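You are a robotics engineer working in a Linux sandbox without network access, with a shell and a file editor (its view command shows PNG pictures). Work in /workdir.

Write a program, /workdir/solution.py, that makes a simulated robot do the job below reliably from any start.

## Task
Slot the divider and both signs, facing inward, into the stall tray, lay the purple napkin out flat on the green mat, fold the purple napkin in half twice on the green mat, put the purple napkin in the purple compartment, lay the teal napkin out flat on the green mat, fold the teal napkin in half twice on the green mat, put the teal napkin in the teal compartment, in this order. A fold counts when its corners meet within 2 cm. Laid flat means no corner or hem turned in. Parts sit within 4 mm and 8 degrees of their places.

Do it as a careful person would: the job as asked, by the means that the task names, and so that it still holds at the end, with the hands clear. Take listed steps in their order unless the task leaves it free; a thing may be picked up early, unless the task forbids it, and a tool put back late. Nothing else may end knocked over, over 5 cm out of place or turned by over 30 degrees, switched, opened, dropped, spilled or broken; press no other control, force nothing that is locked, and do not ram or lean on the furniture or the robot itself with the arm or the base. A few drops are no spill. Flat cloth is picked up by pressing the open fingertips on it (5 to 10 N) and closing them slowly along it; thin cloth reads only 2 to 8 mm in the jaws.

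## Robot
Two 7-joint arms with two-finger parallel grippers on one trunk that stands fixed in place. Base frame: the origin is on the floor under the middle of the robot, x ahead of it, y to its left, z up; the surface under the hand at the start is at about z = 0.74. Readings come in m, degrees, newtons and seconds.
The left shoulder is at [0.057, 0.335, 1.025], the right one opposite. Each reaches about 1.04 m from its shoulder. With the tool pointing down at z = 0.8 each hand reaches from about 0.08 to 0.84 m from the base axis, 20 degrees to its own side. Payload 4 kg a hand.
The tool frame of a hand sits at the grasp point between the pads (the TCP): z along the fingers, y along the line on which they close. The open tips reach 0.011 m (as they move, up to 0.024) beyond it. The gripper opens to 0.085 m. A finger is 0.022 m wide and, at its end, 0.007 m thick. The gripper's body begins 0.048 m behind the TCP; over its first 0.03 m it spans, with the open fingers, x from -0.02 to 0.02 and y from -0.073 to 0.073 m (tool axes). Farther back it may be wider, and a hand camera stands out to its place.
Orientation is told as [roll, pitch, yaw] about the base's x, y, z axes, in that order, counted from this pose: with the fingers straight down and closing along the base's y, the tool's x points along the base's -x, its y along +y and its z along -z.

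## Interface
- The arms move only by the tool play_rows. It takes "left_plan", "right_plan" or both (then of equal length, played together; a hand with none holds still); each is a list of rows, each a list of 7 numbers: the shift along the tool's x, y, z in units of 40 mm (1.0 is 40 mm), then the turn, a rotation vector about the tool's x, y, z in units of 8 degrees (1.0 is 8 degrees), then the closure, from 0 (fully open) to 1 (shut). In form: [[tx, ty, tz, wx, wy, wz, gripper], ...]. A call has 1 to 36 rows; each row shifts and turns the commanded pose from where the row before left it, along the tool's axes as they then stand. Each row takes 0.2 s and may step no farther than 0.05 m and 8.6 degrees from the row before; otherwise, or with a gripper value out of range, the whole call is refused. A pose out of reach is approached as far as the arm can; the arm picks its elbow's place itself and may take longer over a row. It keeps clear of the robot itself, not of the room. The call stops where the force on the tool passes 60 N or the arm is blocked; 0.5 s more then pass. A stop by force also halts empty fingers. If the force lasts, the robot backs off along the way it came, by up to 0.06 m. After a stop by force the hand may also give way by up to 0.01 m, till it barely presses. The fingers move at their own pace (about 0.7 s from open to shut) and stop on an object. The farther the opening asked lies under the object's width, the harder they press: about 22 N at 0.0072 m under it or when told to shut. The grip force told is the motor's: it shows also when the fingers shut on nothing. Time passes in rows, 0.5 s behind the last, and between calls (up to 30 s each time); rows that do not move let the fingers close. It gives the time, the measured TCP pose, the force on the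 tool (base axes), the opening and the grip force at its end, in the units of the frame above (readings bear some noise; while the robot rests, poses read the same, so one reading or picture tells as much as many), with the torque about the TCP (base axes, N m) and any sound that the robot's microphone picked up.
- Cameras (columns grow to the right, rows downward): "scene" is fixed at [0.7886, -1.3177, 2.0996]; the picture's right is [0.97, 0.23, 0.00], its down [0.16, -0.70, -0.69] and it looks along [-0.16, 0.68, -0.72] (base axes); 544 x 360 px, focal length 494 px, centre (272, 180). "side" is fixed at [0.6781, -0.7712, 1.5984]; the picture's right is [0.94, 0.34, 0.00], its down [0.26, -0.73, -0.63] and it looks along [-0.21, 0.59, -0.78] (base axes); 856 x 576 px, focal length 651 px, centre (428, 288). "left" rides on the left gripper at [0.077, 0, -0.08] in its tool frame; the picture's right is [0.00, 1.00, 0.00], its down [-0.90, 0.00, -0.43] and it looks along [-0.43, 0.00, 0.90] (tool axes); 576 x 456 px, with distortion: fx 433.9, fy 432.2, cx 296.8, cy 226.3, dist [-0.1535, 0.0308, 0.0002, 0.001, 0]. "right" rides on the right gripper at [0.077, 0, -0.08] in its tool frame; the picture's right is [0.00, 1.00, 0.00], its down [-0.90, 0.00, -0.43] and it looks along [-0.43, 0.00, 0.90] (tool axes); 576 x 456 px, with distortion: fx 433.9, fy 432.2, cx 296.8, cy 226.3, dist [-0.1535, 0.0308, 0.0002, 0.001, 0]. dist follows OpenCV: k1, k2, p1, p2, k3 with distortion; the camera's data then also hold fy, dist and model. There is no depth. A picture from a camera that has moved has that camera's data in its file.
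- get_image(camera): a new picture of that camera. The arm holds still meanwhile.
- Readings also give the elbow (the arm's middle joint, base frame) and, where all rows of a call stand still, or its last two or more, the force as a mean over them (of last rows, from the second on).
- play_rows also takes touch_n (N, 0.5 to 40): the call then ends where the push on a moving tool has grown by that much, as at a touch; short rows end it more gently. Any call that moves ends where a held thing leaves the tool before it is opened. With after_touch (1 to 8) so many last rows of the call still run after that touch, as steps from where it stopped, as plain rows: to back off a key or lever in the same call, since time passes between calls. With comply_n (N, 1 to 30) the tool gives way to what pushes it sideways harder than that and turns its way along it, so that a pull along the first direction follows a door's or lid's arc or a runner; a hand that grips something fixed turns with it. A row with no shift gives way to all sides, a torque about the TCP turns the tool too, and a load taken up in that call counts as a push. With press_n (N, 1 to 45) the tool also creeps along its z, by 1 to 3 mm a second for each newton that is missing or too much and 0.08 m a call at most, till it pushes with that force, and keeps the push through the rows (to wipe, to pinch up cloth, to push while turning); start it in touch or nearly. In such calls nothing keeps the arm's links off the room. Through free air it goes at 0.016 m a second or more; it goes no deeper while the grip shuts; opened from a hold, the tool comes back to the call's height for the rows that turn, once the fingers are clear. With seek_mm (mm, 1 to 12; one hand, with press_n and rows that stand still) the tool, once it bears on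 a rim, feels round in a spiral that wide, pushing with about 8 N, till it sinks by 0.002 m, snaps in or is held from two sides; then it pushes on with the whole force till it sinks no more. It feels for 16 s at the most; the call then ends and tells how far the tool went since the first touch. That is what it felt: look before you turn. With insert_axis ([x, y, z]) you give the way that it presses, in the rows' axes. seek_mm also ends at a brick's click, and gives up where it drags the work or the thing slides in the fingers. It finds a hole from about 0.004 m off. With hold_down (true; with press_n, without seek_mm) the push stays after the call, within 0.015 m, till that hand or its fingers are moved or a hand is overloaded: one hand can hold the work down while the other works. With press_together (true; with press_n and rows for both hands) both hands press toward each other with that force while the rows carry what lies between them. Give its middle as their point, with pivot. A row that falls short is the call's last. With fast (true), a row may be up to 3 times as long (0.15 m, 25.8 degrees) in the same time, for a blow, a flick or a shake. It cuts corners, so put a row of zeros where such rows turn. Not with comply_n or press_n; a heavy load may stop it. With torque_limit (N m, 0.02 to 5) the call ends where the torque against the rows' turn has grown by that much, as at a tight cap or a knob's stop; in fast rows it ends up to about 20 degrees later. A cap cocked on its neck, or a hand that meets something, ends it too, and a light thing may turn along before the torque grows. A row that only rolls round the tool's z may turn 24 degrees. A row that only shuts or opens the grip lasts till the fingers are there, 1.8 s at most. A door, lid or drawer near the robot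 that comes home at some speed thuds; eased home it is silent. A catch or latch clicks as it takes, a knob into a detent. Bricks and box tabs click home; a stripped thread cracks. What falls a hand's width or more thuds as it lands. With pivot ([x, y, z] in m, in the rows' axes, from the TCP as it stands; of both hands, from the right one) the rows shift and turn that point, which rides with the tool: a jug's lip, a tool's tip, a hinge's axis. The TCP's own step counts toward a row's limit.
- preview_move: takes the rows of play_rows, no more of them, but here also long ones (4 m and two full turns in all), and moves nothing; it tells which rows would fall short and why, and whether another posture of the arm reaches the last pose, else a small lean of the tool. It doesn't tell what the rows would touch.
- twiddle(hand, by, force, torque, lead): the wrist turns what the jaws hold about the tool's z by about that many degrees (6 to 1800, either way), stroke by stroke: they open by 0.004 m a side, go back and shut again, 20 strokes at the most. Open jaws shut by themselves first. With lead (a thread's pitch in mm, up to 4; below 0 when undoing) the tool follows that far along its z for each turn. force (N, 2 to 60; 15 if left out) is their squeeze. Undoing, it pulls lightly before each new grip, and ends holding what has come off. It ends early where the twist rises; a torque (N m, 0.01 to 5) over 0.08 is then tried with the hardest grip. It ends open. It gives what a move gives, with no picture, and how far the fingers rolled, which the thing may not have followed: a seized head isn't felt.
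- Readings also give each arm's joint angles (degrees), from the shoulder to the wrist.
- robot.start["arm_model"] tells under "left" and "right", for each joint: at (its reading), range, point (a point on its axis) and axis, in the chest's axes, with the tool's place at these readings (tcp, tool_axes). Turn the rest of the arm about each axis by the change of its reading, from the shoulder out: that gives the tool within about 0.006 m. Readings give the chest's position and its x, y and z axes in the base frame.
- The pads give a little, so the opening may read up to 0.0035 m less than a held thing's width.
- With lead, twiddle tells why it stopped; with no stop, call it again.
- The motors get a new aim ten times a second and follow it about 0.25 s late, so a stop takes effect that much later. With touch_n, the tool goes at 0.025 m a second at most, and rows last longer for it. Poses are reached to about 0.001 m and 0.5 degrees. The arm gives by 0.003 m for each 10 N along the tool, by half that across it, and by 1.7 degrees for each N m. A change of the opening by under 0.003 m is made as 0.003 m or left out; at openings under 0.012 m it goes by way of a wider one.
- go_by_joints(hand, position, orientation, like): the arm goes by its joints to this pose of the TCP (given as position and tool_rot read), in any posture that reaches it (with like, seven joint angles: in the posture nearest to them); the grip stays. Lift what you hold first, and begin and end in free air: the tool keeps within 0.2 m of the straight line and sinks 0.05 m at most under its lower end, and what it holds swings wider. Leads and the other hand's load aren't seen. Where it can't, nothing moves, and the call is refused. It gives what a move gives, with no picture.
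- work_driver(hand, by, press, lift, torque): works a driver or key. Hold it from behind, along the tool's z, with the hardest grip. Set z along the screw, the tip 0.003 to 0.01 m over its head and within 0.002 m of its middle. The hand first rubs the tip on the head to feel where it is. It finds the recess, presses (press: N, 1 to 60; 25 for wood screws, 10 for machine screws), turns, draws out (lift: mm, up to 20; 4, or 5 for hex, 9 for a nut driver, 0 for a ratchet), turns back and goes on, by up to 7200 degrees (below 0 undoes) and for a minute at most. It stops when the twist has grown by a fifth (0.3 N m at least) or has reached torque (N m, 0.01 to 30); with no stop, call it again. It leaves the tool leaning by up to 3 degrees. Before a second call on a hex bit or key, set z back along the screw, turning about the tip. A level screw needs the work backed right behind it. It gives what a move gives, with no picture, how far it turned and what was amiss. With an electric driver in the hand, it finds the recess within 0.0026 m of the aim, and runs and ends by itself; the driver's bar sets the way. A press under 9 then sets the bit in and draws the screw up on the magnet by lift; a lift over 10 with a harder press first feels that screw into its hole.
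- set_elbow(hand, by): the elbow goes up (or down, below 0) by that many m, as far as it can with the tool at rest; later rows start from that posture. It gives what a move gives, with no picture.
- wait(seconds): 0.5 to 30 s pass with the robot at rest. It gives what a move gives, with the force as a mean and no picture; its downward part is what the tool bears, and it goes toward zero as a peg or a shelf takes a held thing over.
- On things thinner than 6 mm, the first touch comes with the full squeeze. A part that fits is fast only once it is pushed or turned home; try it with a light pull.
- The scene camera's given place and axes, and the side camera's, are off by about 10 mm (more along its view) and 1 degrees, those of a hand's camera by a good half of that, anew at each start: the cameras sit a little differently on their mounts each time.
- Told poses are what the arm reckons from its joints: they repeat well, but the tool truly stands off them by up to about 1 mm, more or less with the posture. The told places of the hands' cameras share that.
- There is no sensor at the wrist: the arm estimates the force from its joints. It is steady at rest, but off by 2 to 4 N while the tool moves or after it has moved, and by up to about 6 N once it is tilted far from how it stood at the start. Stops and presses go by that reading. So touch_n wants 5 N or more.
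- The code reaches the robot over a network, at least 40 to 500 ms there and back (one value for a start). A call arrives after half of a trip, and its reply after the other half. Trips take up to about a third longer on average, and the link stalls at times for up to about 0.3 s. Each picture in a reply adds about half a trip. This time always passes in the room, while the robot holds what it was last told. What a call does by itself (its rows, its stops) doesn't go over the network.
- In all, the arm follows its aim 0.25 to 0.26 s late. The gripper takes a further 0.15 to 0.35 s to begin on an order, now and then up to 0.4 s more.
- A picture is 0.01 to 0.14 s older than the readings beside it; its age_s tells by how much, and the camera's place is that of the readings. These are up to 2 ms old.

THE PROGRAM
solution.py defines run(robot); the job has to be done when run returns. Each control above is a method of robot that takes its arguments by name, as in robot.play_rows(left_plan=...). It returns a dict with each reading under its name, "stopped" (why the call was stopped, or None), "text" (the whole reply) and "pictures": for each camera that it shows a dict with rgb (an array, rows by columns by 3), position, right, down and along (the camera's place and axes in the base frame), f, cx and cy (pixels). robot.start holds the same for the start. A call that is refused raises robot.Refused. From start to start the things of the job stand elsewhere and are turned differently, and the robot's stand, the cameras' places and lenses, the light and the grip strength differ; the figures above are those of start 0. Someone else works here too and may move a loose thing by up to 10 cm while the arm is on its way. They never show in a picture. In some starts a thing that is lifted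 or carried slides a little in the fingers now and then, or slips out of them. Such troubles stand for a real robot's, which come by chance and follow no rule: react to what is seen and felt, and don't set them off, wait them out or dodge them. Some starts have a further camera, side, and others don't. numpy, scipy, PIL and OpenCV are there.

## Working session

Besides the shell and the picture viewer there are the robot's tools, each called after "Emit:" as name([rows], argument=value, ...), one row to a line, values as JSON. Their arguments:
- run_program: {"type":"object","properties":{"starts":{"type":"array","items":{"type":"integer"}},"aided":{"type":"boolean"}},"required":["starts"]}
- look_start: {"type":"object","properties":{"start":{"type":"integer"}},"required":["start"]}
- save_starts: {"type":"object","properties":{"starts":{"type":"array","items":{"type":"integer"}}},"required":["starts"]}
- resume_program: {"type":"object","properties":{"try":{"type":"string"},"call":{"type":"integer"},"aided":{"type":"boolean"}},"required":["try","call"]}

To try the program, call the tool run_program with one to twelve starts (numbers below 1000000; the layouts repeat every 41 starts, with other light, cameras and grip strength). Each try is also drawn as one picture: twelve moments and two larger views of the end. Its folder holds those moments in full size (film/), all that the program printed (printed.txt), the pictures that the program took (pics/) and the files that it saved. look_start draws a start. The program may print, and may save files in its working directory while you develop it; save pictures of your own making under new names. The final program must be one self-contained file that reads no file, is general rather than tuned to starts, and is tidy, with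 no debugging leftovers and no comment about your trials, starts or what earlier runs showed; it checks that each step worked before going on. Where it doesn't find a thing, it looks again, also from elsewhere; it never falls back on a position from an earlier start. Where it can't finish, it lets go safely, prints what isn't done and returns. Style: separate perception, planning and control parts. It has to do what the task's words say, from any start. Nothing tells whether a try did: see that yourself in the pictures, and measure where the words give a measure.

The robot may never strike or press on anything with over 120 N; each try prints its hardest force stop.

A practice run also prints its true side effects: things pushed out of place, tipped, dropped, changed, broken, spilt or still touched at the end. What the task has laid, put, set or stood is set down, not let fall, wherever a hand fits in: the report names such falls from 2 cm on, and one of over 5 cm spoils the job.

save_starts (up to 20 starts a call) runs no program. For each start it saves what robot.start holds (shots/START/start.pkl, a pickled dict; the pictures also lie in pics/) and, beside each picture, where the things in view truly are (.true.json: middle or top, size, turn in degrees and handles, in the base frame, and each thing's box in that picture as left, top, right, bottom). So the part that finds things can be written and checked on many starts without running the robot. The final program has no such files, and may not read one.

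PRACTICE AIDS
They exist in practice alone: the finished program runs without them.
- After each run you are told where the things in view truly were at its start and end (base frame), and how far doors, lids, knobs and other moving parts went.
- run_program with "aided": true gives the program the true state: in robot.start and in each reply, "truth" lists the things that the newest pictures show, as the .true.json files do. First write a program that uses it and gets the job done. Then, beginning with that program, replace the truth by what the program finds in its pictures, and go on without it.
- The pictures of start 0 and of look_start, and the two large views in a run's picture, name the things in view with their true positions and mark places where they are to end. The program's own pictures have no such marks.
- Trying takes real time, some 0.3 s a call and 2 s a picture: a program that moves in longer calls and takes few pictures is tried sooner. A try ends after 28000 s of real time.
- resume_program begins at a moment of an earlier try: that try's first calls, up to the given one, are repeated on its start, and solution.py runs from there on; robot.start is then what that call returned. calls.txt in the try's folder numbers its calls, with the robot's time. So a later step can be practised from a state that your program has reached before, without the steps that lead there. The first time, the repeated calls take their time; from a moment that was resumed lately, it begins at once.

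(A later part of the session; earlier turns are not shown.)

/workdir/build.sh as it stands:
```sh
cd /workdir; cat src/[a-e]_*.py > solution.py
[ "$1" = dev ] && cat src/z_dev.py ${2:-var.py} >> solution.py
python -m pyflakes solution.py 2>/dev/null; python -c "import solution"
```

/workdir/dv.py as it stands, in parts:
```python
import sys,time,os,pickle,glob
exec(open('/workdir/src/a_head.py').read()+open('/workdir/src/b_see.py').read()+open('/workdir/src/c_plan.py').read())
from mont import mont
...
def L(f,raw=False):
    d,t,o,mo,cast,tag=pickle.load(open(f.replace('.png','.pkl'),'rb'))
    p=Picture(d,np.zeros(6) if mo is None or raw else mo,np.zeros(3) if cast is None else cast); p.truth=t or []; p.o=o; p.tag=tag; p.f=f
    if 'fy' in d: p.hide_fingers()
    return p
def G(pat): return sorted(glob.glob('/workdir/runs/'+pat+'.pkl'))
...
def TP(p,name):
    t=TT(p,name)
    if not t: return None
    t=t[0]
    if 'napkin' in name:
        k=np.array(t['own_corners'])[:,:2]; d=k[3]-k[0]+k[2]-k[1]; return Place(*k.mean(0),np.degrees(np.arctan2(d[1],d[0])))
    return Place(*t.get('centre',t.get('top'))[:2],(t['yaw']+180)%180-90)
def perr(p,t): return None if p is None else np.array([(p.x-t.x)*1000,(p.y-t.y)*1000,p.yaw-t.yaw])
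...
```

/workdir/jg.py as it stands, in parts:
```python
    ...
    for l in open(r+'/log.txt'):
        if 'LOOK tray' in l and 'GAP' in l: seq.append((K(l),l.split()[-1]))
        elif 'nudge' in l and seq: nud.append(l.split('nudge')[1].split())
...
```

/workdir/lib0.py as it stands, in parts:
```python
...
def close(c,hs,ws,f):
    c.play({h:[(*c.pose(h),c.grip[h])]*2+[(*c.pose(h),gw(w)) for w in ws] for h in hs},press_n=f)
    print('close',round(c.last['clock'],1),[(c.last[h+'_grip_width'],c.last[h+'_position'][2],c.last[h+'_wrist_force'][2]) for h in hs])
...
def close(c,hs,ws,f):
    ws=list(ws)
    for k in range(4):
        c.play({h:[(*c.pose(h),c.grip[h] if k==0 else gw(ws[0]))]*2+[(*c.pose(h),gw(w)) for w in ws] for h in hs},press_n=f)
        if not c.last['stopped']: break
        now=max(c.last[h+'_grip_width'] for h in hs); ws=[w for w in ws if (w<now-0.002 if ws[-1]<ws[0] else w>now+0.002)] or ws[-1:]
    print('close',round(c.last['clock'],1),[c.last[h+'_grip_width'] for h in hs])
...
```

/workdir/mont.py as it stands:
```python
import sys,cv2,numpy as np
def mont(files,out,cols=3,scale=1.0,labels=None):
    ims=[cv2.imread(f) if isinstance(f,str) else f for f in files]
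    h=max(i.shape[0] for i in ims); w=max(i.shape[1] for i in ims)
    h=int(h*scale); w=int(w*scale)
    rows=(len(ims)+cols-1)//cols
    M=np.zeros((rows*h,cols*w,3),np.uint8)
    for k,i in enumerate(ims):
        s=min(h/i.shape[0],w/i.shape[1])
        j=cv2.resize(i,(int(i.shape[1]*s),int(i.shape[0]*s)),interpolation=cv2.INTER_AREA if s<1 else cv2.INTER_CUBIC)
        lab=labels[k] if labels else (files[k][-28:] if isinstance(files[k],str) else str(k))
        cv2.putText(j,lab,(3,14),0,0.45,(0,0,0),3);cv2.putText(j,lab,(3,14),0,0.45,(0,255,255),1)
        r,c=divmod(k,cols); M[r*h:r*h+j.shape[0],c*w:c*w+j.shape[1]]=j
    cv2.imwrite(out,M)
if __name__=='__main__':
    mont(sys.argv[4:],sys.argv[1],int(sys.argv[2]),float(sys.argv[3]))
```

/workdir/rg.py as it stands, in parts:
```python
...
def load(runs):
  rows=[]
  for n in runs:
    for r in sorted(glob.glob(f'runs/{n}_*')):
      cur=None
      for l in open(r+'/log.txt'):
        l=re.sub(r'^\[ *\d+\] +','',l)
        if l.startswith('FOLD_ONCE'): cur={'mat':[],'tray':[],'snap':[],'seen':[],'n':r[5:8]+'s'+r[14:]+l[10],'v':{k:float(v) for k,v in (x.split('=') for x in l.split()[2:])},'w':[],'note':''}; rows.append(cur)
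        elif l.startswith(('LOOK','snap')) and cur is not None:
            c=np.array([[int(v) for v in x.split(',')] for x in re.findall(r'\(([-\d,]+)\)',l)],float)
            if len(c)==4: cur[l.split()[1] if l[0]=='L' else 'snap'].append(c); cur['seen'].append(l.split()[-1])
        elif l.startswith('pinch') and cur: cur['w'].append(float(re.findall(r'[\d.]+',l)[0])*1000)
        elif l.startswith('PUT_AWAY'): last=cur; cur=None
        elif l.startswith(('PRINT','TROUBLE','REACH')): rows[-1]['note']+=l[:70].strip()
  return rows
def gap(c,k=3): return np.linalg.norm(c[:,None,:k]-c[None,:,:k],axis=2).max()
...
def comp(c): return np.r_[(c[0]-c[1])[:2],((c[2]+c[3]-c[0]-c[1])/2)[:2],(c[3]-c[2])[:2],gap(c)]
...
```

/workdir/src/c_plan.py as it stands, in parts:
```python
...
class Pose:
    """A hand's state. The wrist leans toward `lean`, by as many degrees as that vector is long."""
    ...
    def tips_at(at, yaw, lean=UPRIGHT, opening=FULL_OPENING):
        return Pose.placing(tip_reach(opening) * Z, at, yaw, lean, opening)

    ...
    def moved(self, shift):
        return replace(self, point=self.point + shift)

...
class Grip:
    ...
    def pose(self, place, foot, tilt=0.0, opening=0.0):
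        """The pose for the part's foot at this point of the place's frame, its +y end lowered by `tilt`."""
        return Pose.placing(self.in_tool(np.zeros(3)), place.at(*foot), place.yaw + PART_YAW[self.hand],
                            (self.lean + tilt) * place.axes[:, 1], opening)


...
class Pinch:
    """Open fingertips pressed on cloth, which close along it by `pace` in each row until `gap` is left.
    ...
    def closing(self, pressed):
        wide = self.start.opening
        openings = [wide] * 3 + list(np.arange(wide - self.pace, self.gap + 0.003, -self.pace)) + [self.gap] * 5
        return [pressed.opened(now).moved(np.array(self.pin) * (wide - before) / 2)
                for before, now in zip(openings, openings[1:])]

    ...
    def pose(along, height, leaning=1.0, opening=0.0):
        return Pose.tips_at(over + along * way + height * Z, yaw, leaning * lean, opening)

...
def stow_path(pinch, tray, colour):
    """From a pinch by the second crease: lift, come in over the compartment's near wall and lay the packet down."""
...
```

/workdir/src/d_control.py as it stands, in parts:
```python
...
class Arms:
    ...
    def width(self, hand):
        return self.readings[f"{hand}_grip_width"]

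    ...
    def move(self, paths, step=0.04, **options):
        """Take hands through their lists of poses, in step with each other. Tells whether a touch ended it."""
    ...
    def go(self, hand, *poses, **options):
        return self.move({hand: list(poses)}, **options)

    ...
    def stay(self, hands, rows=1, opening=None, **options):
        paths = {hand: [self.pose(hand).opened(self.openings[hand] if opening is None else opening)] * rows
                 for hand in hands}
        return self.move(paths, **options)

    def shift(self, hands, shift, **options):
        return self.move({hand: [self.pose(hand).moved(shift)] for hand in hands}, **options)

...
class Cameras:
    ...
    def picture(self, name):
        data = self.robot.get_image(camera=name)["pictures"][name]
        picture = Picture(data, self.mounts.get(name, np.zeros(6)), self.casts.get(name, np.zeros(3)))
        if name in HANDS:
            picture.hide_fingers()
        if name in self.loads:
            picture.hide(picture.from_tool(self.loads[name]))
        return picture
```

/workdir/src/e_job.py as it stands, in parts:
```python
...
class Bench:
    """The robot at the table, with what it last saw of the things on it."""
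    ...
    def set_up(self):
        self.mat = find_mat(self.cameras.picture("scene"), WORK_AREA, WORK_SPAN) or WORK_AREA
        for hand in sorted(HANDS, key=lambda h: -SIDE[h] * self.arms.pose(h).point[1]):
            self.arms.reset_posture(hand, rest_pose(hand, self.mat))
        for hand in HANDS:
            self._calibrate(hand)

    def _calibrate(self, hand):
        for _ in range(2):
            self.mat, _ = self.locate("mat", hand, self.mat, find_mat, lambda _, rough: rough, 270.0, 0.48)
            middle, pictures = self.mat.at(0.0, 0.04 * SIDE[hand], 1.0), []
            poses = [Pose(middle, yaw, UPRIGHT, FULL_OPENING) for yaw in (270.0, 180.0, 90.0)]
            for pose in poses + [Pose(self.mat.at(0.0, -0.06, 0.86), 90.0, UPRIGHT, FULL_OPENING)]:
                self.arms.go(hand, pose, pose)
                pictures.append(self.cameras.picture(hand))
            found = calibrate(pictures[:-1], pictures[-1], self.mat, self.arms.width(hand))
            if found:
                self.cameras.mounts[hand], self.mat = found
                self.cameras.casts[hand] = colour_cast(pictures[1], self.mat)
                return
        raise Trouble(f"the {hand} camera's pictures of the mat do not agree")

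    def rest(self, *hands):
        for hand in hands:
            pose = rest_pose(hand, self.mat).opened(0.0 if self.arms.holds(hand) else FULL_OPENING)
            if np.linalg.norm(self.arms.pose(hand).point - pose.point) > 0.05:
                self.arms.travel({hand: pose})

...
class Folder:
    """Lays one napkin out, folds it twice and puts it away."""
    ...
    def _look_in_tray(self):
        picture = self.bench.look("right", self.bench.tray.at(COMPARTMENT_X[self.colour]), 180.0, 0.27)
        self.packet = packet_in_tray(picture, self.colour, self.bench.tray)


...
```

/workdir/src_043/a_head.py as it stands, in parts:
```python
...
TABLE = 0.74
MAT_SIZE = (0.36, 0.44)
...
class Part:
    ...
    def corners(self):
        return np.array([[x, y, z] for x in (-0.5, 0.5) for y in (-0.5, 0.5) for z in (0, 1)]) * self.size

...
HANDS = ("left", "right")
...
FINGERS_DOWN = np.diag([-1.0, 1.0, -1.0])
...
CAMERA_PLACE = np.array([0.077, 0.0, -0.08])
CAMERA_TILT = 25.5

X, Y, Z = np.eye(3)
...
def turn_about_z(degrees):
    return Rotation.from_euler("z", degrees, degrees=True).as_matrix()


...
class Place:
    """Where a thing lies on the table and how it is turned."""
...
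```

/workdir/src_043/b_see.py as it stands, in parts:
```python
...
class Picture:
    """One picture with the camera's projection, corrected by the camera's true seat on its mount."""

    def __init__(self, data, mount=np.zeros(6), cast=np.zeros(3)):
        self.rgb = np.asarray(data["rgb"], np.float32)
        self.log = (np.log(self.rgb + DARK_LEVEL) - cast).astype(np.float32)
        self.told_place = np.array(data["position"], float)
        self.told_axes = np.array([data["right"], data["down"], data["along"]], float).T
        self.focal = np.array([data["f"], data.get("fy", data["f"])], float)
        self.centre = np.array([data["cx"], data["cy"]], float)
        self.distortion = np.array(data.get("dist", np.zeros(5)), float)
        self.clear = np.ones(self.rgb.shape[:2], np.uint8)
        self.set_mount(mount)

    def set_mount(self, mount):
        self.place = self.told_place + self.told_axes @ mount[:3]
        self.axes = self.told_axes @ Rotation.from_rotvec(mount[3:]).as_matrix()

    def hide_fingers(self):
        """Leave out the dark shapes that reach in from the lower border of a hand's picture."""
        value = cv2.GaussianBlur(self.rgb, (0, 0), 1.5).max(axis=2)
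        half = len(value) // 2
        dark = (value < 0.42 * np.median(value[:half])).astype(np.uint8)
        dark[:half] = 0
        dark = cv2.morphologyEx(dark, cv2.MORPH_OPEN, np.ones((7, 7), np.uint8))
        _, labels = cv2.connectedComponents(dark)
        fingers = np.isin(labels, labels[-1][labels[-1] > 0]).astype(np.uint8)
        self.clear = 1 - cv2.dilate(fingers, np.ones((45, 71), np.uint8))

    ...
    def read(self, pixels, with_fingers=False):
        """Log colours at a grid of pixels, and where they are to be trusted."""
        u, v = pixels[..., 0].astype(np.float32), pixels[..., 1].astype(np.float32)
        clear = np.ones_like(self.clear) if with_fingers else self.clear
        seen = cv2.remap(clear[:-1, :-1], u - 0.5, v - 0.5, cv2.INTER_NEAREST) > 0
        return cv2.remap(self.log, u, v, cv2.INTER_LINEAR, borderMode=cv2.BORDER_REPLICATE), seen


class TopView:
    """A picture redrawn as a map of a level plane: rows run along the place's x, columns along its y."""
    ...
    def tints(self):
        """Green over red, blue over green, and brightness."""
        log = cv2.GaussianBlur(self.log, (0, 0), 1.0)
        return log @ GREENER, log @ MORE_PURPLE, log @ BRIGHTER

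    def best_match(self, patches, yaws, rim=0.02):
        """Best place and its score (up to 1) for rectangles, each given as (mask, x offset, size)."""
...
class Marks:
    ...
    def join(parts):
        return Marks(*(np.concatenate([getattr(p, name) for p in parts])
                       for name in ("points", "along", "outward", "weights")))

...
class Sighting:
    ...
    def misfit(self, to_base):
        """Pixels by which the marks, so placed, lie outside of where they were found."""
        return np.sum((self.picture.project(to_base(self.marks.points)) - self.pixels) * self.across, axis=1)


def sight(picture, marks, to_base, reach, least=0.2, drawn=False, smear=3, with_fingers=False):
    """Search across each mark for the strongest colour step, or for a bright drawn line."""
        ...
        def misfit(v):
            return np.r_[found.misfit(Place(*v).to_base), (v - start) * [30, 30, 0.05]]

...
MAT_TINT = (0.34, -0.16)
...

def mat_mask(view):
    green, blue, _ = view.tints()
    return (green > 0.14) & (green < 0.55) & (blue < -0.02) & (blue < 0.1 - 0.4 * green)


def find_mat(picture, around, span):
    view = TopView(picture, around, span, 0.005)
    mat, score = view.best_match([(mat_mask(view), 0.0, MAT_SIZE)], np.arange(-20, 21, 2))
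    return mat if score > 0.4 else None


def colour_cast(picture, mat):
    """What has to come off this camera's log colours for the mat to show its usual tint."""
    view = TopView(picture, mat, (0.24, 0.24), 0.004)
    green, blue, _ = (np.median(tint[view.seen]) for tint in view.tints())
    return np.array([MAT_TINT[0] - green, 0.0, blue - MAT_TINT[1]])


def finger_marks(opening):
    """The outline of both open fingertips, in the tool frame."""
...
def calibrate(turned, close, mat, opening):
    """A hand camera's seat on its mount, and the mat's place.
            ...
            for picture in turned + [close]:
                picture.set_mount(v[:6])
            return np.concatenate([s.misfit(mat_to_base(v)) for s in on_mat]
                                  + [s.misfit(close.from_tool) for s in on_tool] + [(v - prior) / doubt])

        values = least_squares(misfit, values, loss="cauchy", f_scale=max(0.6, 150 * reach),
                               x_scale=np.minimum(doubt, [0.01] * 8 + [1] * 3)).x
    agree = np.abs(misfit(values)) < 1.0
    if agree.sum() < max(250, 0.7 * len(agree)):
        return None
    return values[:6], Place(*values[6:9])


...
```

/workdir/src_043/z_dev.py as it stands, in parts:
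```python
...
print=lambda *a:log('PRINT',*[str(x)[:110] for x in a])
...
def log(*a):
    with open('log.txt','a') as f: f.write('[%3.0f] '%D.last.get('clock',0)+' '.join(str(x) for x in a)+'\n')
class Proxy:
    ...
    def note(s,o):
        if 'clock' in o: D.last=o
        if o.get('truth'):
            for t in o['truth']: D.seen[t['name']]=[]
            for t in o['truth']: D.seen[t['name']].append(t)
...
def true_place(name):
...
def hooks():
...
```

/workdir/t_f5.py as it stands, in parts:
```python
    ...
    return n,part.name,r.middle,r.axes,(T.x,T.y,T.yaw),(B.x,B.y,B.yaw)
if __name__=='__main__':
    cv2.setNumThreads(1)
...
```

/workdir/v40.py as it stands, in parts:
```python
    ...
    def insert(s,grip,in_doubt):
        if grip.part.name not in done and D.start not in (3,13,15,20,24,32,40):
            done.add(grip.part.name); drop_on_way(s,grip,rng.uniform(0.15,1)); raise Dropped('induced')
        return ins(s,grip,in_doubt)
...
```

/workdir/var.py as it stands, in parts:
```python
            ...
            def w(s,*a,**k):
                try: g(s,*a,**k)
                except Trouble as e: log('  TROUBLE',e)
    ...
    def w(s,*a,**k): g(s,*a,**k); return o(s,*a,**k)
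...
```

```bash
cd /workdir && cat > t_c61.py <<'E'
from dv import *
import re
np.set_printoptions(precision=1)
sin, cos = np.sin(np.radians(CAMERA_TILT)), np.cos(np.radians(CAMERA_TILT))
CA = np.array([[0, 1, 0], [-cos, 0, -sin], [-sin, 0, cos]]).T
R=[]
for r in sorted(glob.glob('runs/041_*')):
    As,ds=[],[]
    for f in sorted(glob.glob(r+'/*_ri_*.pkl'))[:14]:
        d,t,o,*_=pickle.load(open(f,'rb')); A=np.array([d['right'],d['down'],d['along']]).T@CA.T
        As.append(np.c_[A,np.diag([1,1,0])[:,:2]]); ds.append((np.array(d['position'])-o['right_position'])*1000)
    x=np.linalg.lstsq(np.vstack(As),np.concatenate(ds),rcond=None)[0]
    t=open(r+'/log.txt').read()
    ov=np.array([[float(v) for v in m.split()] for m in re.findall(r'over right \S+ \[(.*?)\]',t)][:3]); ft=np.array([[float(v) for v in m.split()] for m in re.findall(r'fit_tray \d+_ri \[(.*?)\]',t)])
    print(r[9:],x[3:],'over',ov[:,0],'fit_tray err',ft.mean(0)); R.append((x[3],ov[:,0].mean(),ft[:,0].mean()))
R=np.array(R); print(np.linalg.lstsq(np.c_[R[:,0],R[:,2],np.ones(len(R))],R[:,1],rcond=None)[:2],R.std(0))
E
python t_c61.py
```

```text
start14 [-0.5 -0.7] over [-0. -1.  0.] fit_tray err [-0.4 -0.4  0. ]
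start16 [-0.7  0.5] over [-2.  -1.  -1.1] fit_tray err [-1.9  0.2  0.1]
start17 [ 1.  -0.6] over [1. 1. 0.] fit_tray err [ 0.5 -1.4 -0. ]
start19 [ 0.9 -0.6] over [-0.  1.  0.] fit_tray err [ 0.7 -0.4 -0. ]
start20 [ 0.9 -0.6] over [ 1.  0. -1.] fit_tray err [ 0.2 -0.7  0. ]
start21 [-0.2  1.1] over [-1.  0. -1.] fit_tray err [-0.4  0.8 -0.1]
start22 [-0.8 -0.5] over [-1. -1. -1.] fit_tray err [-1.3 -1.1 -0.1]
start23 [-0.8 -0.7] over [-1. -1. -1.] fit_tray err [-1.4 -0.2 -0.1]
start24 [ 1.  -0.5] over [-0.  0.  0.] fit_tray err [ 0.1 -1.1 -0.1]
start25 [-0.7 -0.7] over [-2. -2. -2.] fit_tray err [-2.5  0.5  0.4]
start26 [ 0.6 -0.5] over [1. 1. 2.] fit_tray err [ 1.2 -0.8 -0.1]
start39 [-0.9 -0.4] over [-1. -1. -1.] fit_tray err [-1.2  0.1  0.1]
(array([-0.1,  0.9,  0. ]), array([0.4])) [0.8 0.9 1.1]
```

```bash
cd /workdir && cat > t_cast.py <<'E'
from dv import *
np.set_printoptions(precision=2)
sin, cos = np.sin(np.radians(CAMERA_TILT)), np.cos(np.radians(CAMERA_TILT))
CA = np.array([[0, 1, 0], [-cos, 0, -sin], [-sin, 0, cos]]).T
T={}; worst=0
for f in sorted(glob.glob('shots/*/start.pkl')):
    o=pickle.load(open(f,'rb')); s=f.split('/')[1]
    for c,d in o['pictures'].items():
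        if c in HANDS:
            A=np.array([d['right'],d['down'],d['along']]).T@CA.T; B=Rotation.from_euler('xyz',o[c+'_tool_rot'],degrees=True).as_matrix()@FINGERS_DOWN
            worst=max(worst,np.degrees(Rotation.from_matrix(B@A.T).magnitude()))
print('axes worst',worst)
for f in G('*/*_calibrate'):
    r=f.split('/')[-2].split('start')[1]; h=os.path.basename(f)[4:6]
    if (r,h) in T: continue
    p=L(f,1); m=TP(p,'green mat')
    if m is None: continue
    p=Picture(pickle.load(open(f,'rb'))[0]); p.hide_fingers()
    v=TopView(p,m,(0.24,0.24),0.004); T[r,h]=[np.median(t[v.seen]) for t in v.tints()]
A=np.array(list(T.values())); print(len(A),A.mean(0),A.std(0),A.min(0),A.max(0),np.corrcoef(A.T)[0,1])
for k in sorted(T,key=lambda k:T[k][1])[-6:]: print(k,np.array(T[k]))
E
python t_cast.py; ls shots/0 shots/0/pics; du -sh shots
```

```text
axes worst 0.2092658732283579
106 [ 0.32 -0.15  4.85] [0.03 0.03 0.12] [ 0.21 -0.24  4.43] [ 0.46 -0.05  5.16] 0.6489093872616942
('57', 'le') [ 0.35 -0.1   4.95]
('57', 'ri') [ 0.36 -0.09  4.9 ]
('36', 'le') [ 0.36 -0.09  5.1 ]
('23', 'ri') [ 0.38 -0.08  4.88]
('23', 'le') [ 0.33 -0.06  4.97]
('55', 'ri') [ 0.46 -0.05  4.98]
shots/0:
pics
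start.pkl

shots/0/pics:
000_left.json
000_left.png
000_left.true.json
000_right.json
000_right.png
000_right.true.json
000_scene.json
000_scene.png
000_scene.true.json
000_side.json
000_side.png
000_side.true.json
222M	shots
```

Emit:
save_starts(starts=[1000,1001,1002,1003,1004,1005,1006,1007,1008,1009,1010,1011,1012,1013,1014,1015,1016,1017,1018,1019])

```text
shots/1000: start.pkl, pics/000_scene.true.json, pics/000_right.true.json, pics/000_left.true.json, pics/000_side.true.json
shots/1001: start.pkl, pics/000_scene.true.json, pics/000_right.true.json, pics/000_left.true.json, pics/000_side.true.json
shots/1002: start.pkl, pics/000_scene.true.json, pics/000_right.true.json, pics/000_left.true.json, pics/000_side.true.json
shots/1003: start.pkl, pics/000_scene.true.json, pics/000_right.true.json, pics/000_left.true.json, pics/000_side.true.json
shots/1004: start.pkl, pics/000_scene.true.json, pics/000_right.true.json, pics/000_left.true.json, pics/000_side.true.json
shots/1005: start.pkl, pics/000_scene.true.json, pics/000_right.true.json, pics/000_left.true.json, pics/000_side.true.json
shots/1006: start.pkl, pics/000_scene.true.json, pics/000_right.true.json, pics/000_left.true.json, pics/000_side.true.json
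shots/1007: start.pkl, pics/000_scene.true.json, pics/000_right.true.json, pics/000_left.true.json, pics/000_side.true.json
shots/1008: start.pkl, pics/000_scene.true.json, pics/000_right.true.json, pics/000_left.true.json, pics/000_side.true.json
shots/1009: start.pkl, pics/000_scene.true.json, pics/000_right.true.json, pics/000_left.true.json, pics/000_side.true.json
shots/1010: start.pkl, pics/000_scene.true.json, pics/000_right.true.json, pics/000_left.true.json, pics/000_side.true.json
shots/1011: start.pkl, pics/000_scene.true.json, pics/000_right.true.json, pics/000_left.true.json, pics/000_side.true.json
shots/1012: start.pkl, pics/000_scene.true.json, pics/000_right.true.json, pics/000_left.true.json, pics/000_side.true.json
shots/1013: start.pkl, pics/000_scene.true.json, pics/000_right.true.json, pics/000_left.true.json, pics/000_side.true.json
shots/1014: start.pkl, pics/000_scene.true.json, pics/000_right.true.json, pics/000_left.true.json, pics/000_side.true.json
shots/1015: start.pkl, pics/000_scene.true.json, pics/000_right.true.json, pics/000_left.true.json, pics/000_side.true.json
shots/1016: start.pkl, pics/000_scene.true.json, pics/000_right.true.json, pics/000_left.true.json, pics/000_side.true.json
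shots/1017: start.pkl, pics/000_scene.true.json, pics/000_right.true.json, pics/000_left.true.json, pics/000_side.true.json
shots/1018: start.pkl, pics/000_scene.true.json, pics/000_right.true.json, pics/000_left.true.json, pics/000_side.true.json
shots/1019: start.pkl, pics/000_scene.true.json, pics/000_right.true.json, pics/000_left.true.json, pics/000_side.true.json
```

```bash
cd /workdir && python - <<'E'
def sub(f,a,b):
    s=open(f).read(); assert s.count(a)==1,(f,a,s.count(a)); open(f,'w').write(s.replace(a,b))
a='src/a_head.py'; b='src/b_see.py'; d='src/d_control.py'; e='src/e_job.py'
sub(a,'CAMERA_TILT = 25.5\n','CAMERA_AXES = Rotation.from_euler("zy", (90.0, -25.5), degrees=True).as_matrix()\n')
sub(b,'''    """One picture with the camera's projection, corrected by the camera's true seat on its mount."""

    def __init__(self, data, mount=np.zeros(6), cast=np.zeros(3)):''','''    """One picture with the camera's projection, corrected by the camera's true seat on its mount.

    A hand's camera is placed from that hand's `tcp`, so that what it sees agrees with how the hand is steered.
    """

    def __init__(self, data, mount=np.zeros(6), cast=np.zeros(3), tcp=None):''')
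sub(b,'''        self.told_place = np.array(data["position"], float)
        self.told_axes = np.array([data["right"], data["down"], data["along"]], float).T
''','''        self.told_axes = np.array([data["right"], data["down"], data["along"]], float).T
        self.told_place = np.array(data["position"] if tcp is None else tcp + self.told_axes @ (CAMERA_PLACE @ CAMERA_AXES))
''')
sub(b,'''        self.set_mount(mount)

''','''        self.set_mount(mount)
        if tcp is not None:
            self._hide_fingers()

''')
sub(b,'def hide_fingers(self)','def _hide_fingers(self)')
sub(b,'''        sin, cos = np.sin(np.radians(CAMERA_TILT)), np.cos(np.radians(CAMERA_TILT))
        camera_axes = np.array([[0, 1, 0], [-cos, 0, -sin], [-sin, 0, cos]]).T
        return (points - CAMERA_PLACE) @ camera_axes @''','''        return (points - CAMERA_PLACE) @ CAMERA_AXES @''')
sub(d,'''        data = self.robot.get_image(camera=name)["pictures"][name]
        picture = Picture(data, self.mounts.get(name, np.zeros(6)), self.casts.get(name, np.zeros(3)))
        if name in HANDS:
            picture.hide_fingers()
''','''        reply = self.robot.get_image(camera=name)
        picture = Picture(reply["pictures"][name], self.mounts.get(name, np.zeros(6)), self.casts.get(name, np.zeros(3)),
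                          reply[f"{name}_position"] if name in HANDS else None)
''')
sub(b,'''def mat_mask(view):
    green, blue, _ = view.tints()
    return (green > 0.14) & (green < 0.55) & (blue < -0.02) & (blue < 0.1 - 0.4 * green)


def find_mat(picture, around, span):
    view = TopView(picture, around, span, 0.005)
    mat, score = view.best_match([(mat_mask(view), 0.0, MAT_SIZE)], np.arange(-20, 21, 2))
    return mat if score > 0.4 else None
''','''def mat_mask(view, blue_cast):
    green, blue = (tint - blue_cast for tint in view.tints()[:2])
    return (green > 0.14) & (green < 0.55) & (blue < -0.02) & (blue < 0.1 - 0.4 * green)


def find_mat(picture, around, span):
    """Needs no knowledge of the camera's colour cast: it takes the cast under which the mat shows best."""
    view = TopView(picture, around, span, 0.005)
    mat, score = max((view.best_match([(mat_mask(view, cast), 0.0, MAT_SIZE)], np.arange(-20, 21, 2))
                      for cast in (0.0, -0.07, 0.07, 0.14)), key=lambda match: match[1])
    return mat if score > 0.4 else None
''')
sub(b,'''    green, blue, _ = (np.median(tint[view.seen]) for tint in view.tints())
    return np.array([MAT_TINT[0] - green, 0.0, blue - MAT_TINT[1]])''','''    green, blue, _ = view.tints()
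    shown = view.seen & (green > 0.12)
    if shown.mean() < 0.1:
        return np.zeros(3)
    return np.array([MAT_TINT[0] - np.median(green[shown]), 0.0, np.median(blue[shown]) - MAT_TINT[1]])''')
sub(b,'''    if agree.sum() < max(250, 0.7 * len(agree)):
        return None''','''    fingers_agree = np.abs(on_tool[0].misfit(close.from_tool)) < 1.5
    if agree.sum() < max(250, 0.7 * len(agree)) or fingers_agree.sum() < 30:
        return None''')
sub(e,'''            self._calibrate(hand)
''','''            self._calibrate(hand)
        self.rest(*HANDS)
        for name in self.cameras.fixed:
            self.cameras.casts[name] = colour_cast(self.cameras.picture(name), self.mat)
''')
s=open('dv.py').read()
s=s.replace("np.zeros(3) if cast is None else cast); p.truth","np.zeros(3) if cast is None else cast,o[{'le':'left','ri':'right'}[os.path.basename(f)[4:6]]+'_position'] if 'fy' in d else None); p.truth").replace("    if 'fy' in d: p.hide_fingers()\n","")
open('dv.py','w').write(s)
E
cat > t_c62.py <<'E'
from dv import *
import dv
np.set_printoptions(precision=2)
print(CAMERA_AXES.T)
E=[];old=[]
for r in sorted(glob.glob('runs/04[15]_*')):
  for h in ('le','ri'):
    fs=sorted(glob.glob(r+f'/*_{h}_calibrate.pkl'))
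    if len(fs)<5: continue
    ps=[L(f,1) for f in fs[-4:]]; t=TP(ps[1],'green mat'); m=find_mat(L(fs[-5],1),t,(0.7,0.7)); o=calibrate(ps[:3],ps[3],m,0.0853)
    if o is None: print(r,h,'NONE'); continue
    c=ps[3]; mf=sight(c,finger_marks(0.0853),c.from_tool,0.004,0.2,with_fingers=True).misfit(c.from_tool)
    E.append(np.r_[perr(m,t),perr(o[1],t),(abs(mf)<1.5).sum()])
    if '60' in r or abs(E[-1][:2]).max()>12 or E[-1][-1]<45: print(r,h,E[-1],o[0][:3]*1000)
E=np.array(E); print(E.mean(0),E.std(0),abs(E).max(0),E[:,-1].min())
for f in G('045_start55/02[03]_ri*'): p=L(f,1); t=time.time(); print(perr(find_mat(p,Place(.4,.06),(.7,.7)),Place(.4,.065)),time.time()-t)
E
python t_c62.py
```

```text
[[ 0.    1.    0.  ]
 [-0.9   0.   -0.43]
 [-0.43  0.    0.9 ]]
runs/041_start14 le [ 0.   15.    0.    0.17  0.48  0.08 54.  ] [-0.1   5.52 -2.7 ]
runs/041_start39 le [-5.   15.    0.   -0.18  0.5   0.09 53.  ] [-2.31  5.16 -2.06]
runs/045_start55 ri NONE
runs/045_start57 le [ 0.   15.    2.   -0.39  0.58  0.06 55.  ] [ 2.77  5.37 -2.04]
runs/045_start60 le [ 0.    5.    2.    0.35 -0.11 -0.1  56.  ] [ -0.05   5.99 -14.44]
runs/045_start60 ri [-5.    5.    0.   -0.29  0.   -0.02 56.  ] [0.87 0.34 9.69]
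runs/045_start62 ri [-5.   15.    2.   -0.3   0.92  0.01 51.  ] [ 1.35 -1.97 -5.85]
runs/045_start66 le [ 5.   15.    0.   -0.26  0.04  0.09 53.  ] [-4.06 -1.86 -2.98]
[ 0.43  1.91  0.43 -0.14  0.2   0.04 54.43] [4.36 6.81 1.23 0.49 0.46 0.07 1.45] [10.   15.    2.    2.22  1.55  0.18 56.  ] 50.0
[  5. -10.   2.] 0.2925593852996826
[  5. -45.   2.] 0.30109333992004395
```

```bash
cd /workdir && sed -i 's/lambda _, rough: rough, 270.0, 0.48)/lambda _, rough: rough, 180.0, 0.48)/' src/e_job.py && cat > sw.py <<'E'
from rg import *
import re
rows=[]
for n in sys.argv[1:]:
  for r in sorted(glob.glob(f'runs/{n}_*')):
    W=[];cur={}
    for l in open(r+'/log.txt'):
        l=re.sub(r'^\[ *\d+\] +','',l); c=np.array([[int(v) for v in x.split(',')] for x in re.findall(r'\(([-\d,]+)\)',l)],float)
        if l.startswith('pinch'): w=[float(x)*1000 for x in re.findall(r'[\d.]+',l)]; W+=w; cur['w']=w[0]
        elif l.startswith('LOOK mat') and len(c)==4: cur['mat']=c; cur['top']=int(re.search(r'top (\d+)',l).group(1)); cur['pic']=l.split()[2]
        elif l.startswith('LOOK tray') and len(c)==4 and 'tray' not in cur: cur['tray']=c; cur['tp']=l.split()[2]
        elif l.startswith('PUT_AWAY'):
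            if 'tray' in cur: cur.update(n=r[5:8]+'s'+r[14:]+l[9],W=W,v=' '.join(re.findall(r's[dil]=\S+',l)),r=r); rows.append(cur)
            cur={}
if __name__=='__main__':
  for c in sorted(rows,key=lambda c:c['w']):
    d=comp(c['tray'])-comp(c['mat']); 
    if c['w']<1.85 or d[3]>6 or gap(c['tray'])>24: print(c['n'],c['v'],'w %.1f'%c['w'],'min %.1f'%min(c['W']),'top',c['top'],'mat',comp(c['mat']),'d',d,c['pic'],c['tp'])
  for lo,hi in((0,1.65),(1.65,1.85),(1.85,2.15),(2.15,9)):
    D=np.array([comp(c['tray'])-comp(c['mat']) for c in rows if lo<c['w']<hi]); print(lo,hi,len(D),D.mean(0),D.std(0))
E
python sw.py 034 039 041 042 043 045
```

```text
034s4t  w 1.5 min 1.5 top 20 mat [-6.   0.  -2.   2.   6.   0.   8.3] d [-12.   -6.   -3.5   4.   -1.   -2.   11.3] 168 179
039s32t  w 1.5 min 1.5 top 21 mat [-8.  -3.  -0.5  2.5 -1.  -2.   8.8] d [ -9.  -15.   -0.5   2.5   2.    0.   16.1] 175 176
041s17t  w 1.5 min 1.5 top 16 mat [ 0.  -5.   2.   5.  10.   5.  12.2] d [-7.  -6.   0.5  4.   0.   0.   8. ] 250 261
041s23p  w 1.5 min 1.5 top 18 mat [-1.  -5.   7.   5.5  7.  -2.  13.1] d [-4.  -2.  -1.5  1.   7.   4.   5.5] 177 188
043s4p sl=12 sd=34 si=58 w 1.5 min 1.5 top 24 mat [-3.   0.   3.5  4.5  6.   3.  10. ] d [ 1.   0.  11.  18.5 13.   1.  25.3] 078 089
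043s4t sl=12 sd=34 si=66 w 1.5 min 1.5 top 23 mat [-12.    0.   -4.    0.5   4.    5.   12.2] d [ 2.  -1.   3.   4.5  6.   2.   0.6] 158 169
045s56p  w 1.5 min 1.5 top 26 mat [-14.   -3.    0.    3.5   2.    2.   14.5] d [-1.  -7.  29.5 39.5  4.   2.  49.6] 081 093
039s29t  w 1.6 min 1.6 top 28 mat [-6.   3.   3.   6.   2.   3.   9.3] d [ 11.  -69.    8.   49.   -5.  -21.   91.4] 121 122
039s37p  w 1.6 min 1.6 top 18 mat [-4.  -3.   3.5  5.   3.  -1.   9.3] d [-5.  -9.   1.5  4.5  4.   0.  10.6] 311 322
039s37t  w 1.6 min 1.6 top 17 mat [-11.   -3.    0.5   2.    0.    1.   11.6] d [ 0.  -7.   5.5  5.   5.   1.   7.6] 388 399
042s18t sl=15 sd=46 w 1.6 min 1.6 top 23 mat [ 8.   4.   1.   4.  10.   4.  12.8] d [-13.  -14.    1.5   1.5  -2.   -5.    0.6] 164 175
043s15t sl=25 sd=34 si=58 w 1.6 min 1.6 top 29 mat [-5.   1.   5.   7.5  1.   0.  10.7] d [-2.  -7.  14.  26.   6.   1.  34.6] 154 165
043s37t sl=25 sd=34 si=58 w 1.6 min 1.6 top 20 mat [-10.   -3.   -2.    2.5   0.   -2.   10.6] d [5.  2.  3.  6.5 7.  3.  1.6] 154 165
045s59t  w 1.6 min 1.6 top 20 mat [-10.   -6.    2.    6.   -6.   -6.   15.6] d [-2.   4.   7.5  9.   1.   4.   9.2] 169 181
045s62p  w 1.6 min 1.6 top 26 mat [-1.  -3.   3.   3.5  3.  -2.   6.4] d [ 1.   4.  15.  11.5 15.   3.  25. ] 081 093
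043s7p sl=25 sd=34 si=66 w 1.7 min 1.7 top 26 mat [-7.  -5.   1.   6.5  3.   0.  10.9] d [ 6.   3.   0.  -2.   8.   3.   0.5] 077 088
045s61p  w 1.7 min 1.7 top 21 mat [-4.  -4.   6.5  6.5  1.   1.  12.8] d [-4.  -2.   1.5  1.5 -1.   1.   4.2] 079 091
045s61t  w 1.7 min 1.7 top 23 mat [-9.  -5.   1.   5.5  9.   0.  12.8] d [6.  9.  2.  0.5 4.  0.  0.2] 166 178
034s7p  w 1.9 min 1.7 top 26 mat [-7.   4.  -4.   2.  -1.  -6.  10.7] d [ -9.  -17.    5.5  11.    0.   -1.   14.4] 085 096
039s33p  w 1.9 min 1.5 top 22 mat [-4.  -4.   4.   6.   2.  -2.  10.3] d [-7.  -6.  15.5 22.   4.   2.  32.9] 375 386
041s19p  w 1.9 min 1.9 top 24 mat [-1.  -4.   1.5  4.5  2.  -3.   8.1] d [-4.  -5.   5.5  6.5  5.   2.  11.7] 179 190
042s37t sl=32 sd=46 w 1.9 min 1.6 top 28 mat [-27.   -5.   -1.5   5.5 -18.   -6.   27.5] d [  1.  -13.   -4.5  -5.5   8.   -4.    4.2] 161 172
034s18t  w 2.0 min 1.6 top 28 mat [-4.   2.   0.5  2.5  1.   1.  11.9] d [-16.  -16.    6.    7.   -2.    0.   14.9] 182 193
041s20t  w 2.0 min 1.5 top 21 mat [-3.   5.   1.   6.   3.   1.   9.3] d [-13.  -19.    2.5   7.    0.   -3.   14.2] 278 289
041s21t  w 2.0 min 1.6 top 18 mat [-13.   -9.    0.5   3.    4.   -1.   15.9] d [-4.  -4.   5.   5.  12.   6.  11.9] 263 274
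041s22t  w 2.0 min 1.7 top 25 mat [-5.  -3.   1.   2.5  1.   0.   6.2] d [-13.  -13.    4.5  12.5   0.    0.   21.3] 263 274
042s13t sl=32 sd=46 w 2.0 min 1.6 top 21 mat [13.   5.   2.5  5.  18.   1.  19.7] d [-39.    6.  -14.5  14.5  -8.   -3.   21. ] 163 174
042s15t sl=32 sd=36 w 2.0 min 1.6 top 24 mat [28.  17.   8.   8.  14.   3.  34.1] d [ -6. -10.   0.  -3.   2.  -4.  -6.] 161 172
042s2p sl=15 sd=36 w 2.0 min 1.6 top 25 mat [-37.  -10.    0.5   9.   -4.   -2.   38.8] d [-1.  -8.  -2.   1.   3.   2.   3.3] 080 091
042s2t sl=32 sd=46 w 2.0 min 1.6 top 15 mat [-42.  -10.  -10.    1.5  -8.   -1.   43.2] d [ 8.  -5.   3.   1.5  8.  -2.  -6. ] 171 182
042s5p sl=32 sd=46 w 2.0 min 1.6 top 22 mat [-25.  -18.    1.5   4.5 -20.  -17.   32.6] d [ -7.  -14.    0.5   1.5   0.   -3.   12.7] 077 088
043s2p sl=25 sd=40 si=66 w 2.0 min 1.6 top 20 mat [-6.   0.  -3.   0.  -2.  -2.   7.1] d [ -4.  -10.    4.5   7.    1.   -4.    9.4] 080 091
045s62t  w 2.0 min 1.6 top 30 mat [-4.   2.   4.   5.5  4.   1.   9.5] d [-39.    1.  -15.    7.5   5.    2.   33.6] 184 196
034s6t  w 2.1 min 1.6 top 22 mat [-4.  6.  4.  6. -2.  4. 11.] d [-18.  -26.   44.5  52.    9.   -2.   82.8] 163 174
041s39t  w 2.1 min 1.5 top 24 mat [ 0.  -4.   0.   2.   4.  -4.   6.4] d [ -2.  -14.    0.   13.5   0.    1.   19.9] 272 283
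045s60t  w 2.4 min 0.0 top 18 mat [-15.  -11.   -5.5   7.5  26.    4.   27.2] d [7.  0.  5.  3.5 9.  7.  9.8] 207 219
0 1.65 15 [-2.3 -8.9  6.3 12.5  4.1 -0.5 19.8] [ 6.1 17.   8.2 14.2  5.2  5.9 23.3]
1.65 1.85 3 [2.7 3.3 1.2 0.  3.7 1.3 1.6] [4.7 4.5 0.8 1.5 3.7 1.2 1.8]
1.85 2.15 106 [-3.6 -4.6  0.6  2.3  2.6 -0.4  6. ] [6.8 5.7 5.5 6.1 3.8 3.  9.9]
2.15 9 12 [-0.8 -0.6  0.8  1.1  2.5  0.2  2. ] [5.4 5.9 2.3 2.7 3.  3.9 6. ]
```

```bash
cd /workdir && cat > /tmp/m.py <<'E'
import sys; sys.argv=['',*'034 039 041 042 043 045'.split()]
sys.path.insert(0,'/workdir')
from sw import *
import cv2
from mont import mont
for lo,hi in((0,17),(17,20),(20,23),(23,26),(26,40)):
    D=np.array([comp(c['tray'])-comp(c['mat']) for c in rows if lo<=c['top']<hi]); print(lo,hi,len(D),np.median(D,0),(D[:,3]>10).sum())
by={c['n']:c for c in rows}
N='045s56p 045s62p 045s62t 039s29t 039s33p 043s15t'.split()+[c['n'] for c in rows if c['n'][:3]=='045' and gap(c['tray'])<11][:2]
ims=[];labs=[]
for n in N:
    c=by[n]; f=glob.glob(c['r']+'/'+c['pic']+'_*.png')[0]; ims.append(cv2.imread(f)[40:320,150:450]); labs.append(n+' top%d w%.1f'%(c['top'],c['w']))
for n in N:
    c=by[n]; f=glob.glob(c['r']+'/'+c['tp']+'_*.png')[0]; ims.append(cv2.imread(f)[20:320,130:450]); labs.append(n+' tray')
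mont(ims[:4]+ims[8:12]+ims[4:8]+ims[12:],'pics/m45.png',4,0.9,labs[:4]+labs[8:12]+labs[4:8]+labs[12:])
E
python /tmp/m.py
```

```text
0 17 18 [-1.5 -3.   0.5  1.   2.  -1.5  2.3] 0
17 20 36 [-2.  -3.5  0.   0.5  3.  -1.   2.8] 0
20 23 38 [-2.5 -3.   0.8  1.5  2.   0.   5. ] 3
23 26 23 [-4.  -4.   0.5  1.5  2.   0.   4.9] 3
26 40 21 [-1.  -7.   1.5  2.5  3.   1.   7.7] 5Traceback (most recent call last):
  File "/tmp/m.py", line 12, in <module>
    c=by[n]; f=glob.glob(c['r']+'/'+c['pic']+'_*.png')[0]; ims.append(cv2.imread(f)[40:320,150:450]); labs.append(n+' top%d w%.1f'%(c['top'],c['w']))
               ~~~~~~~~~~~~~~~~~~~~~~~~~~~~~~~~~~~~~~~^^^
IndexError: list index out of range
```

View /workdir/pics/m45.png

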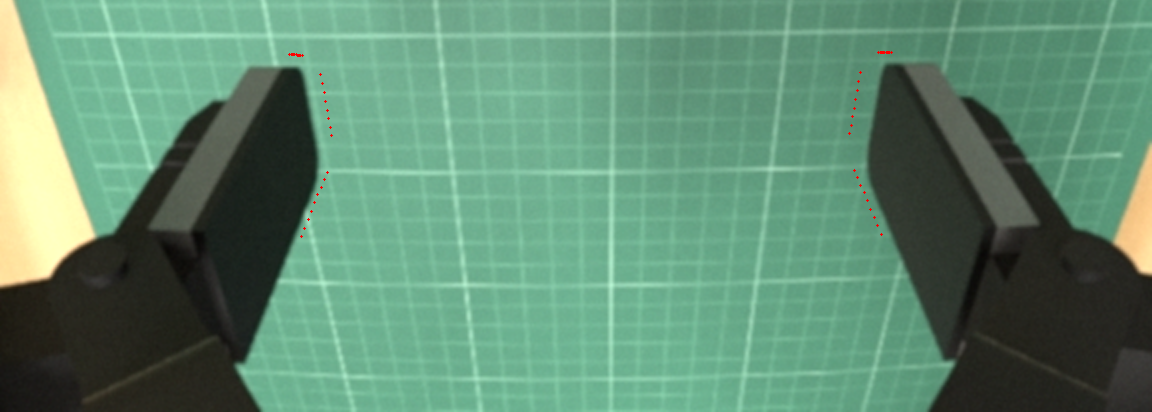

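```bash
cd /workdir && sed -i 's/039s29t 039s33p/041s22t 043s4p/' /tmp/m.py && python /tmp/m.py | tail -1
```

```text
26 40 21 [-1.  -7.   1.5  2.5  3.   1.   7.7] 5
```

View /workdir/pics/m45.png

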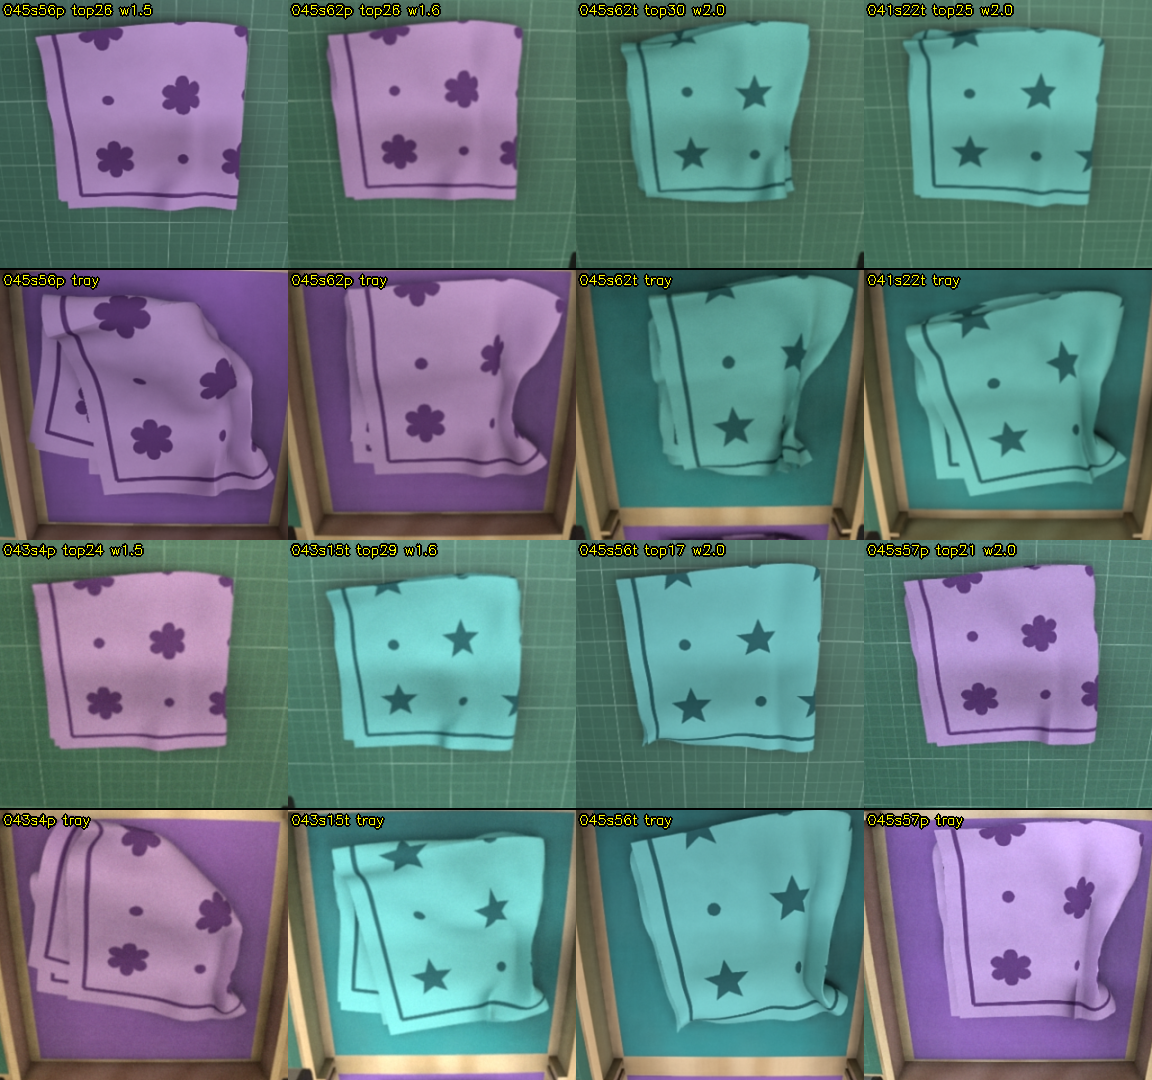

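```bash
cd /workdir
for r in 045_start56:86 045_start62:86 043_start4:83; do n=${r#*:}; sed -n "$((n-3)),$((n+1))p" runs/${r%:*}/calls.txt | tr '\n' ';'; echo; done
cat > vr.py <<'E'
import glob
def resumed(robot):
    hooks(); D.start=int(os.getcwd().split('start')[-1].split('_')[0]); r=Proxy(robot); b=Bench(r)
    f=sorted(glob.glob('/workdir/runs/%s_start%d/*ri_look_on_mat.pkl'%(SRC[D.start][0],D.start)))[0]; _,t,_,mo,ca,_=pickle.load(open(f,'rb'))
    b.cameras.mounts['right'],b.cameras.casts['right']=mo,ca
    f=sorted(glob.glob('/workdir/runs/%s_start%d/*ri_locate_tray.pkl'%(SRC[D.start][0],D.start)))[0]; r.note({'truth':pickle.load(open(f,'rb'))[1]}); r.note({'truth':t})
    b.tray=true_place('stall tray'); b.mat=true_place('green mat')
    return b,Folder(b,SRC[D.start][1])
SRC={56:('045','purple'),62:('045','purple'),4:('043','purple'),15:('043','teal')}
def pic(s,what): s.cameras.picture('right'); log('  snap',what,D.pic[:3],corners(s.colour),s.arms.width('right'))
E
cat > v46.py <<'E'
def run(robot):
    try:
        b,s=resumed(robot); a=b.arms; a.openings['right']=0.0; pic(s,'pinched')
        p=a.pose('right'); way=turn_about_z(p.yaw-180)@Y
        start=Pose.tips_at(p.tips*[1,1,0]+TABLE*Z+0.001*way,p.yaw,opening=0.026)
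        a.shift(['right'],0.006*Z); a.go('right',*[start.moved(0.006*Z)]*3); pic(s,'opened')
        pinch=Pinch(start,10,0.006,pin=way)
        a.go('right',start.moved(0.003*Z)); a.stay(['right'],5,press_n=10); a.move({'right':pinch.closing(a.pose('right'))},press_n=10); pic(s,'again')
        st=stow_path(pinch,b.tray,s.colour); st=st[:1]+[([q.moved(0.008*Y) for q in ps],k) for ps,k in st[1:]]
        for i,(ps,k) in enumerate(st):
            a.go('right',*ps,step=k)
            if i==0: pic(s,'hang')
        s._look_in_tray()
    except Exception: log(traceback.format_exc()[-900:])
E
cat vc.py vr.py v46.py > var.py; ./build.sh dev
```

```text
83 171.0 s get_image;84 172.7 s play_rows;85 174.4 s play_rows;86 178.1 s play_rows;87 179.2 s play_rows;
83 176.7 s get_image;84 178.2 s play_rows;85 179.8 s play_rows;86 183.8 s play_rows;87 184.8 s play_rows;
80 180.9 s get_image;81 182.6 s play_rows;82 184.3 s play_rows;83 188.1 s play_rows;84 190.8 s play_rows;
```

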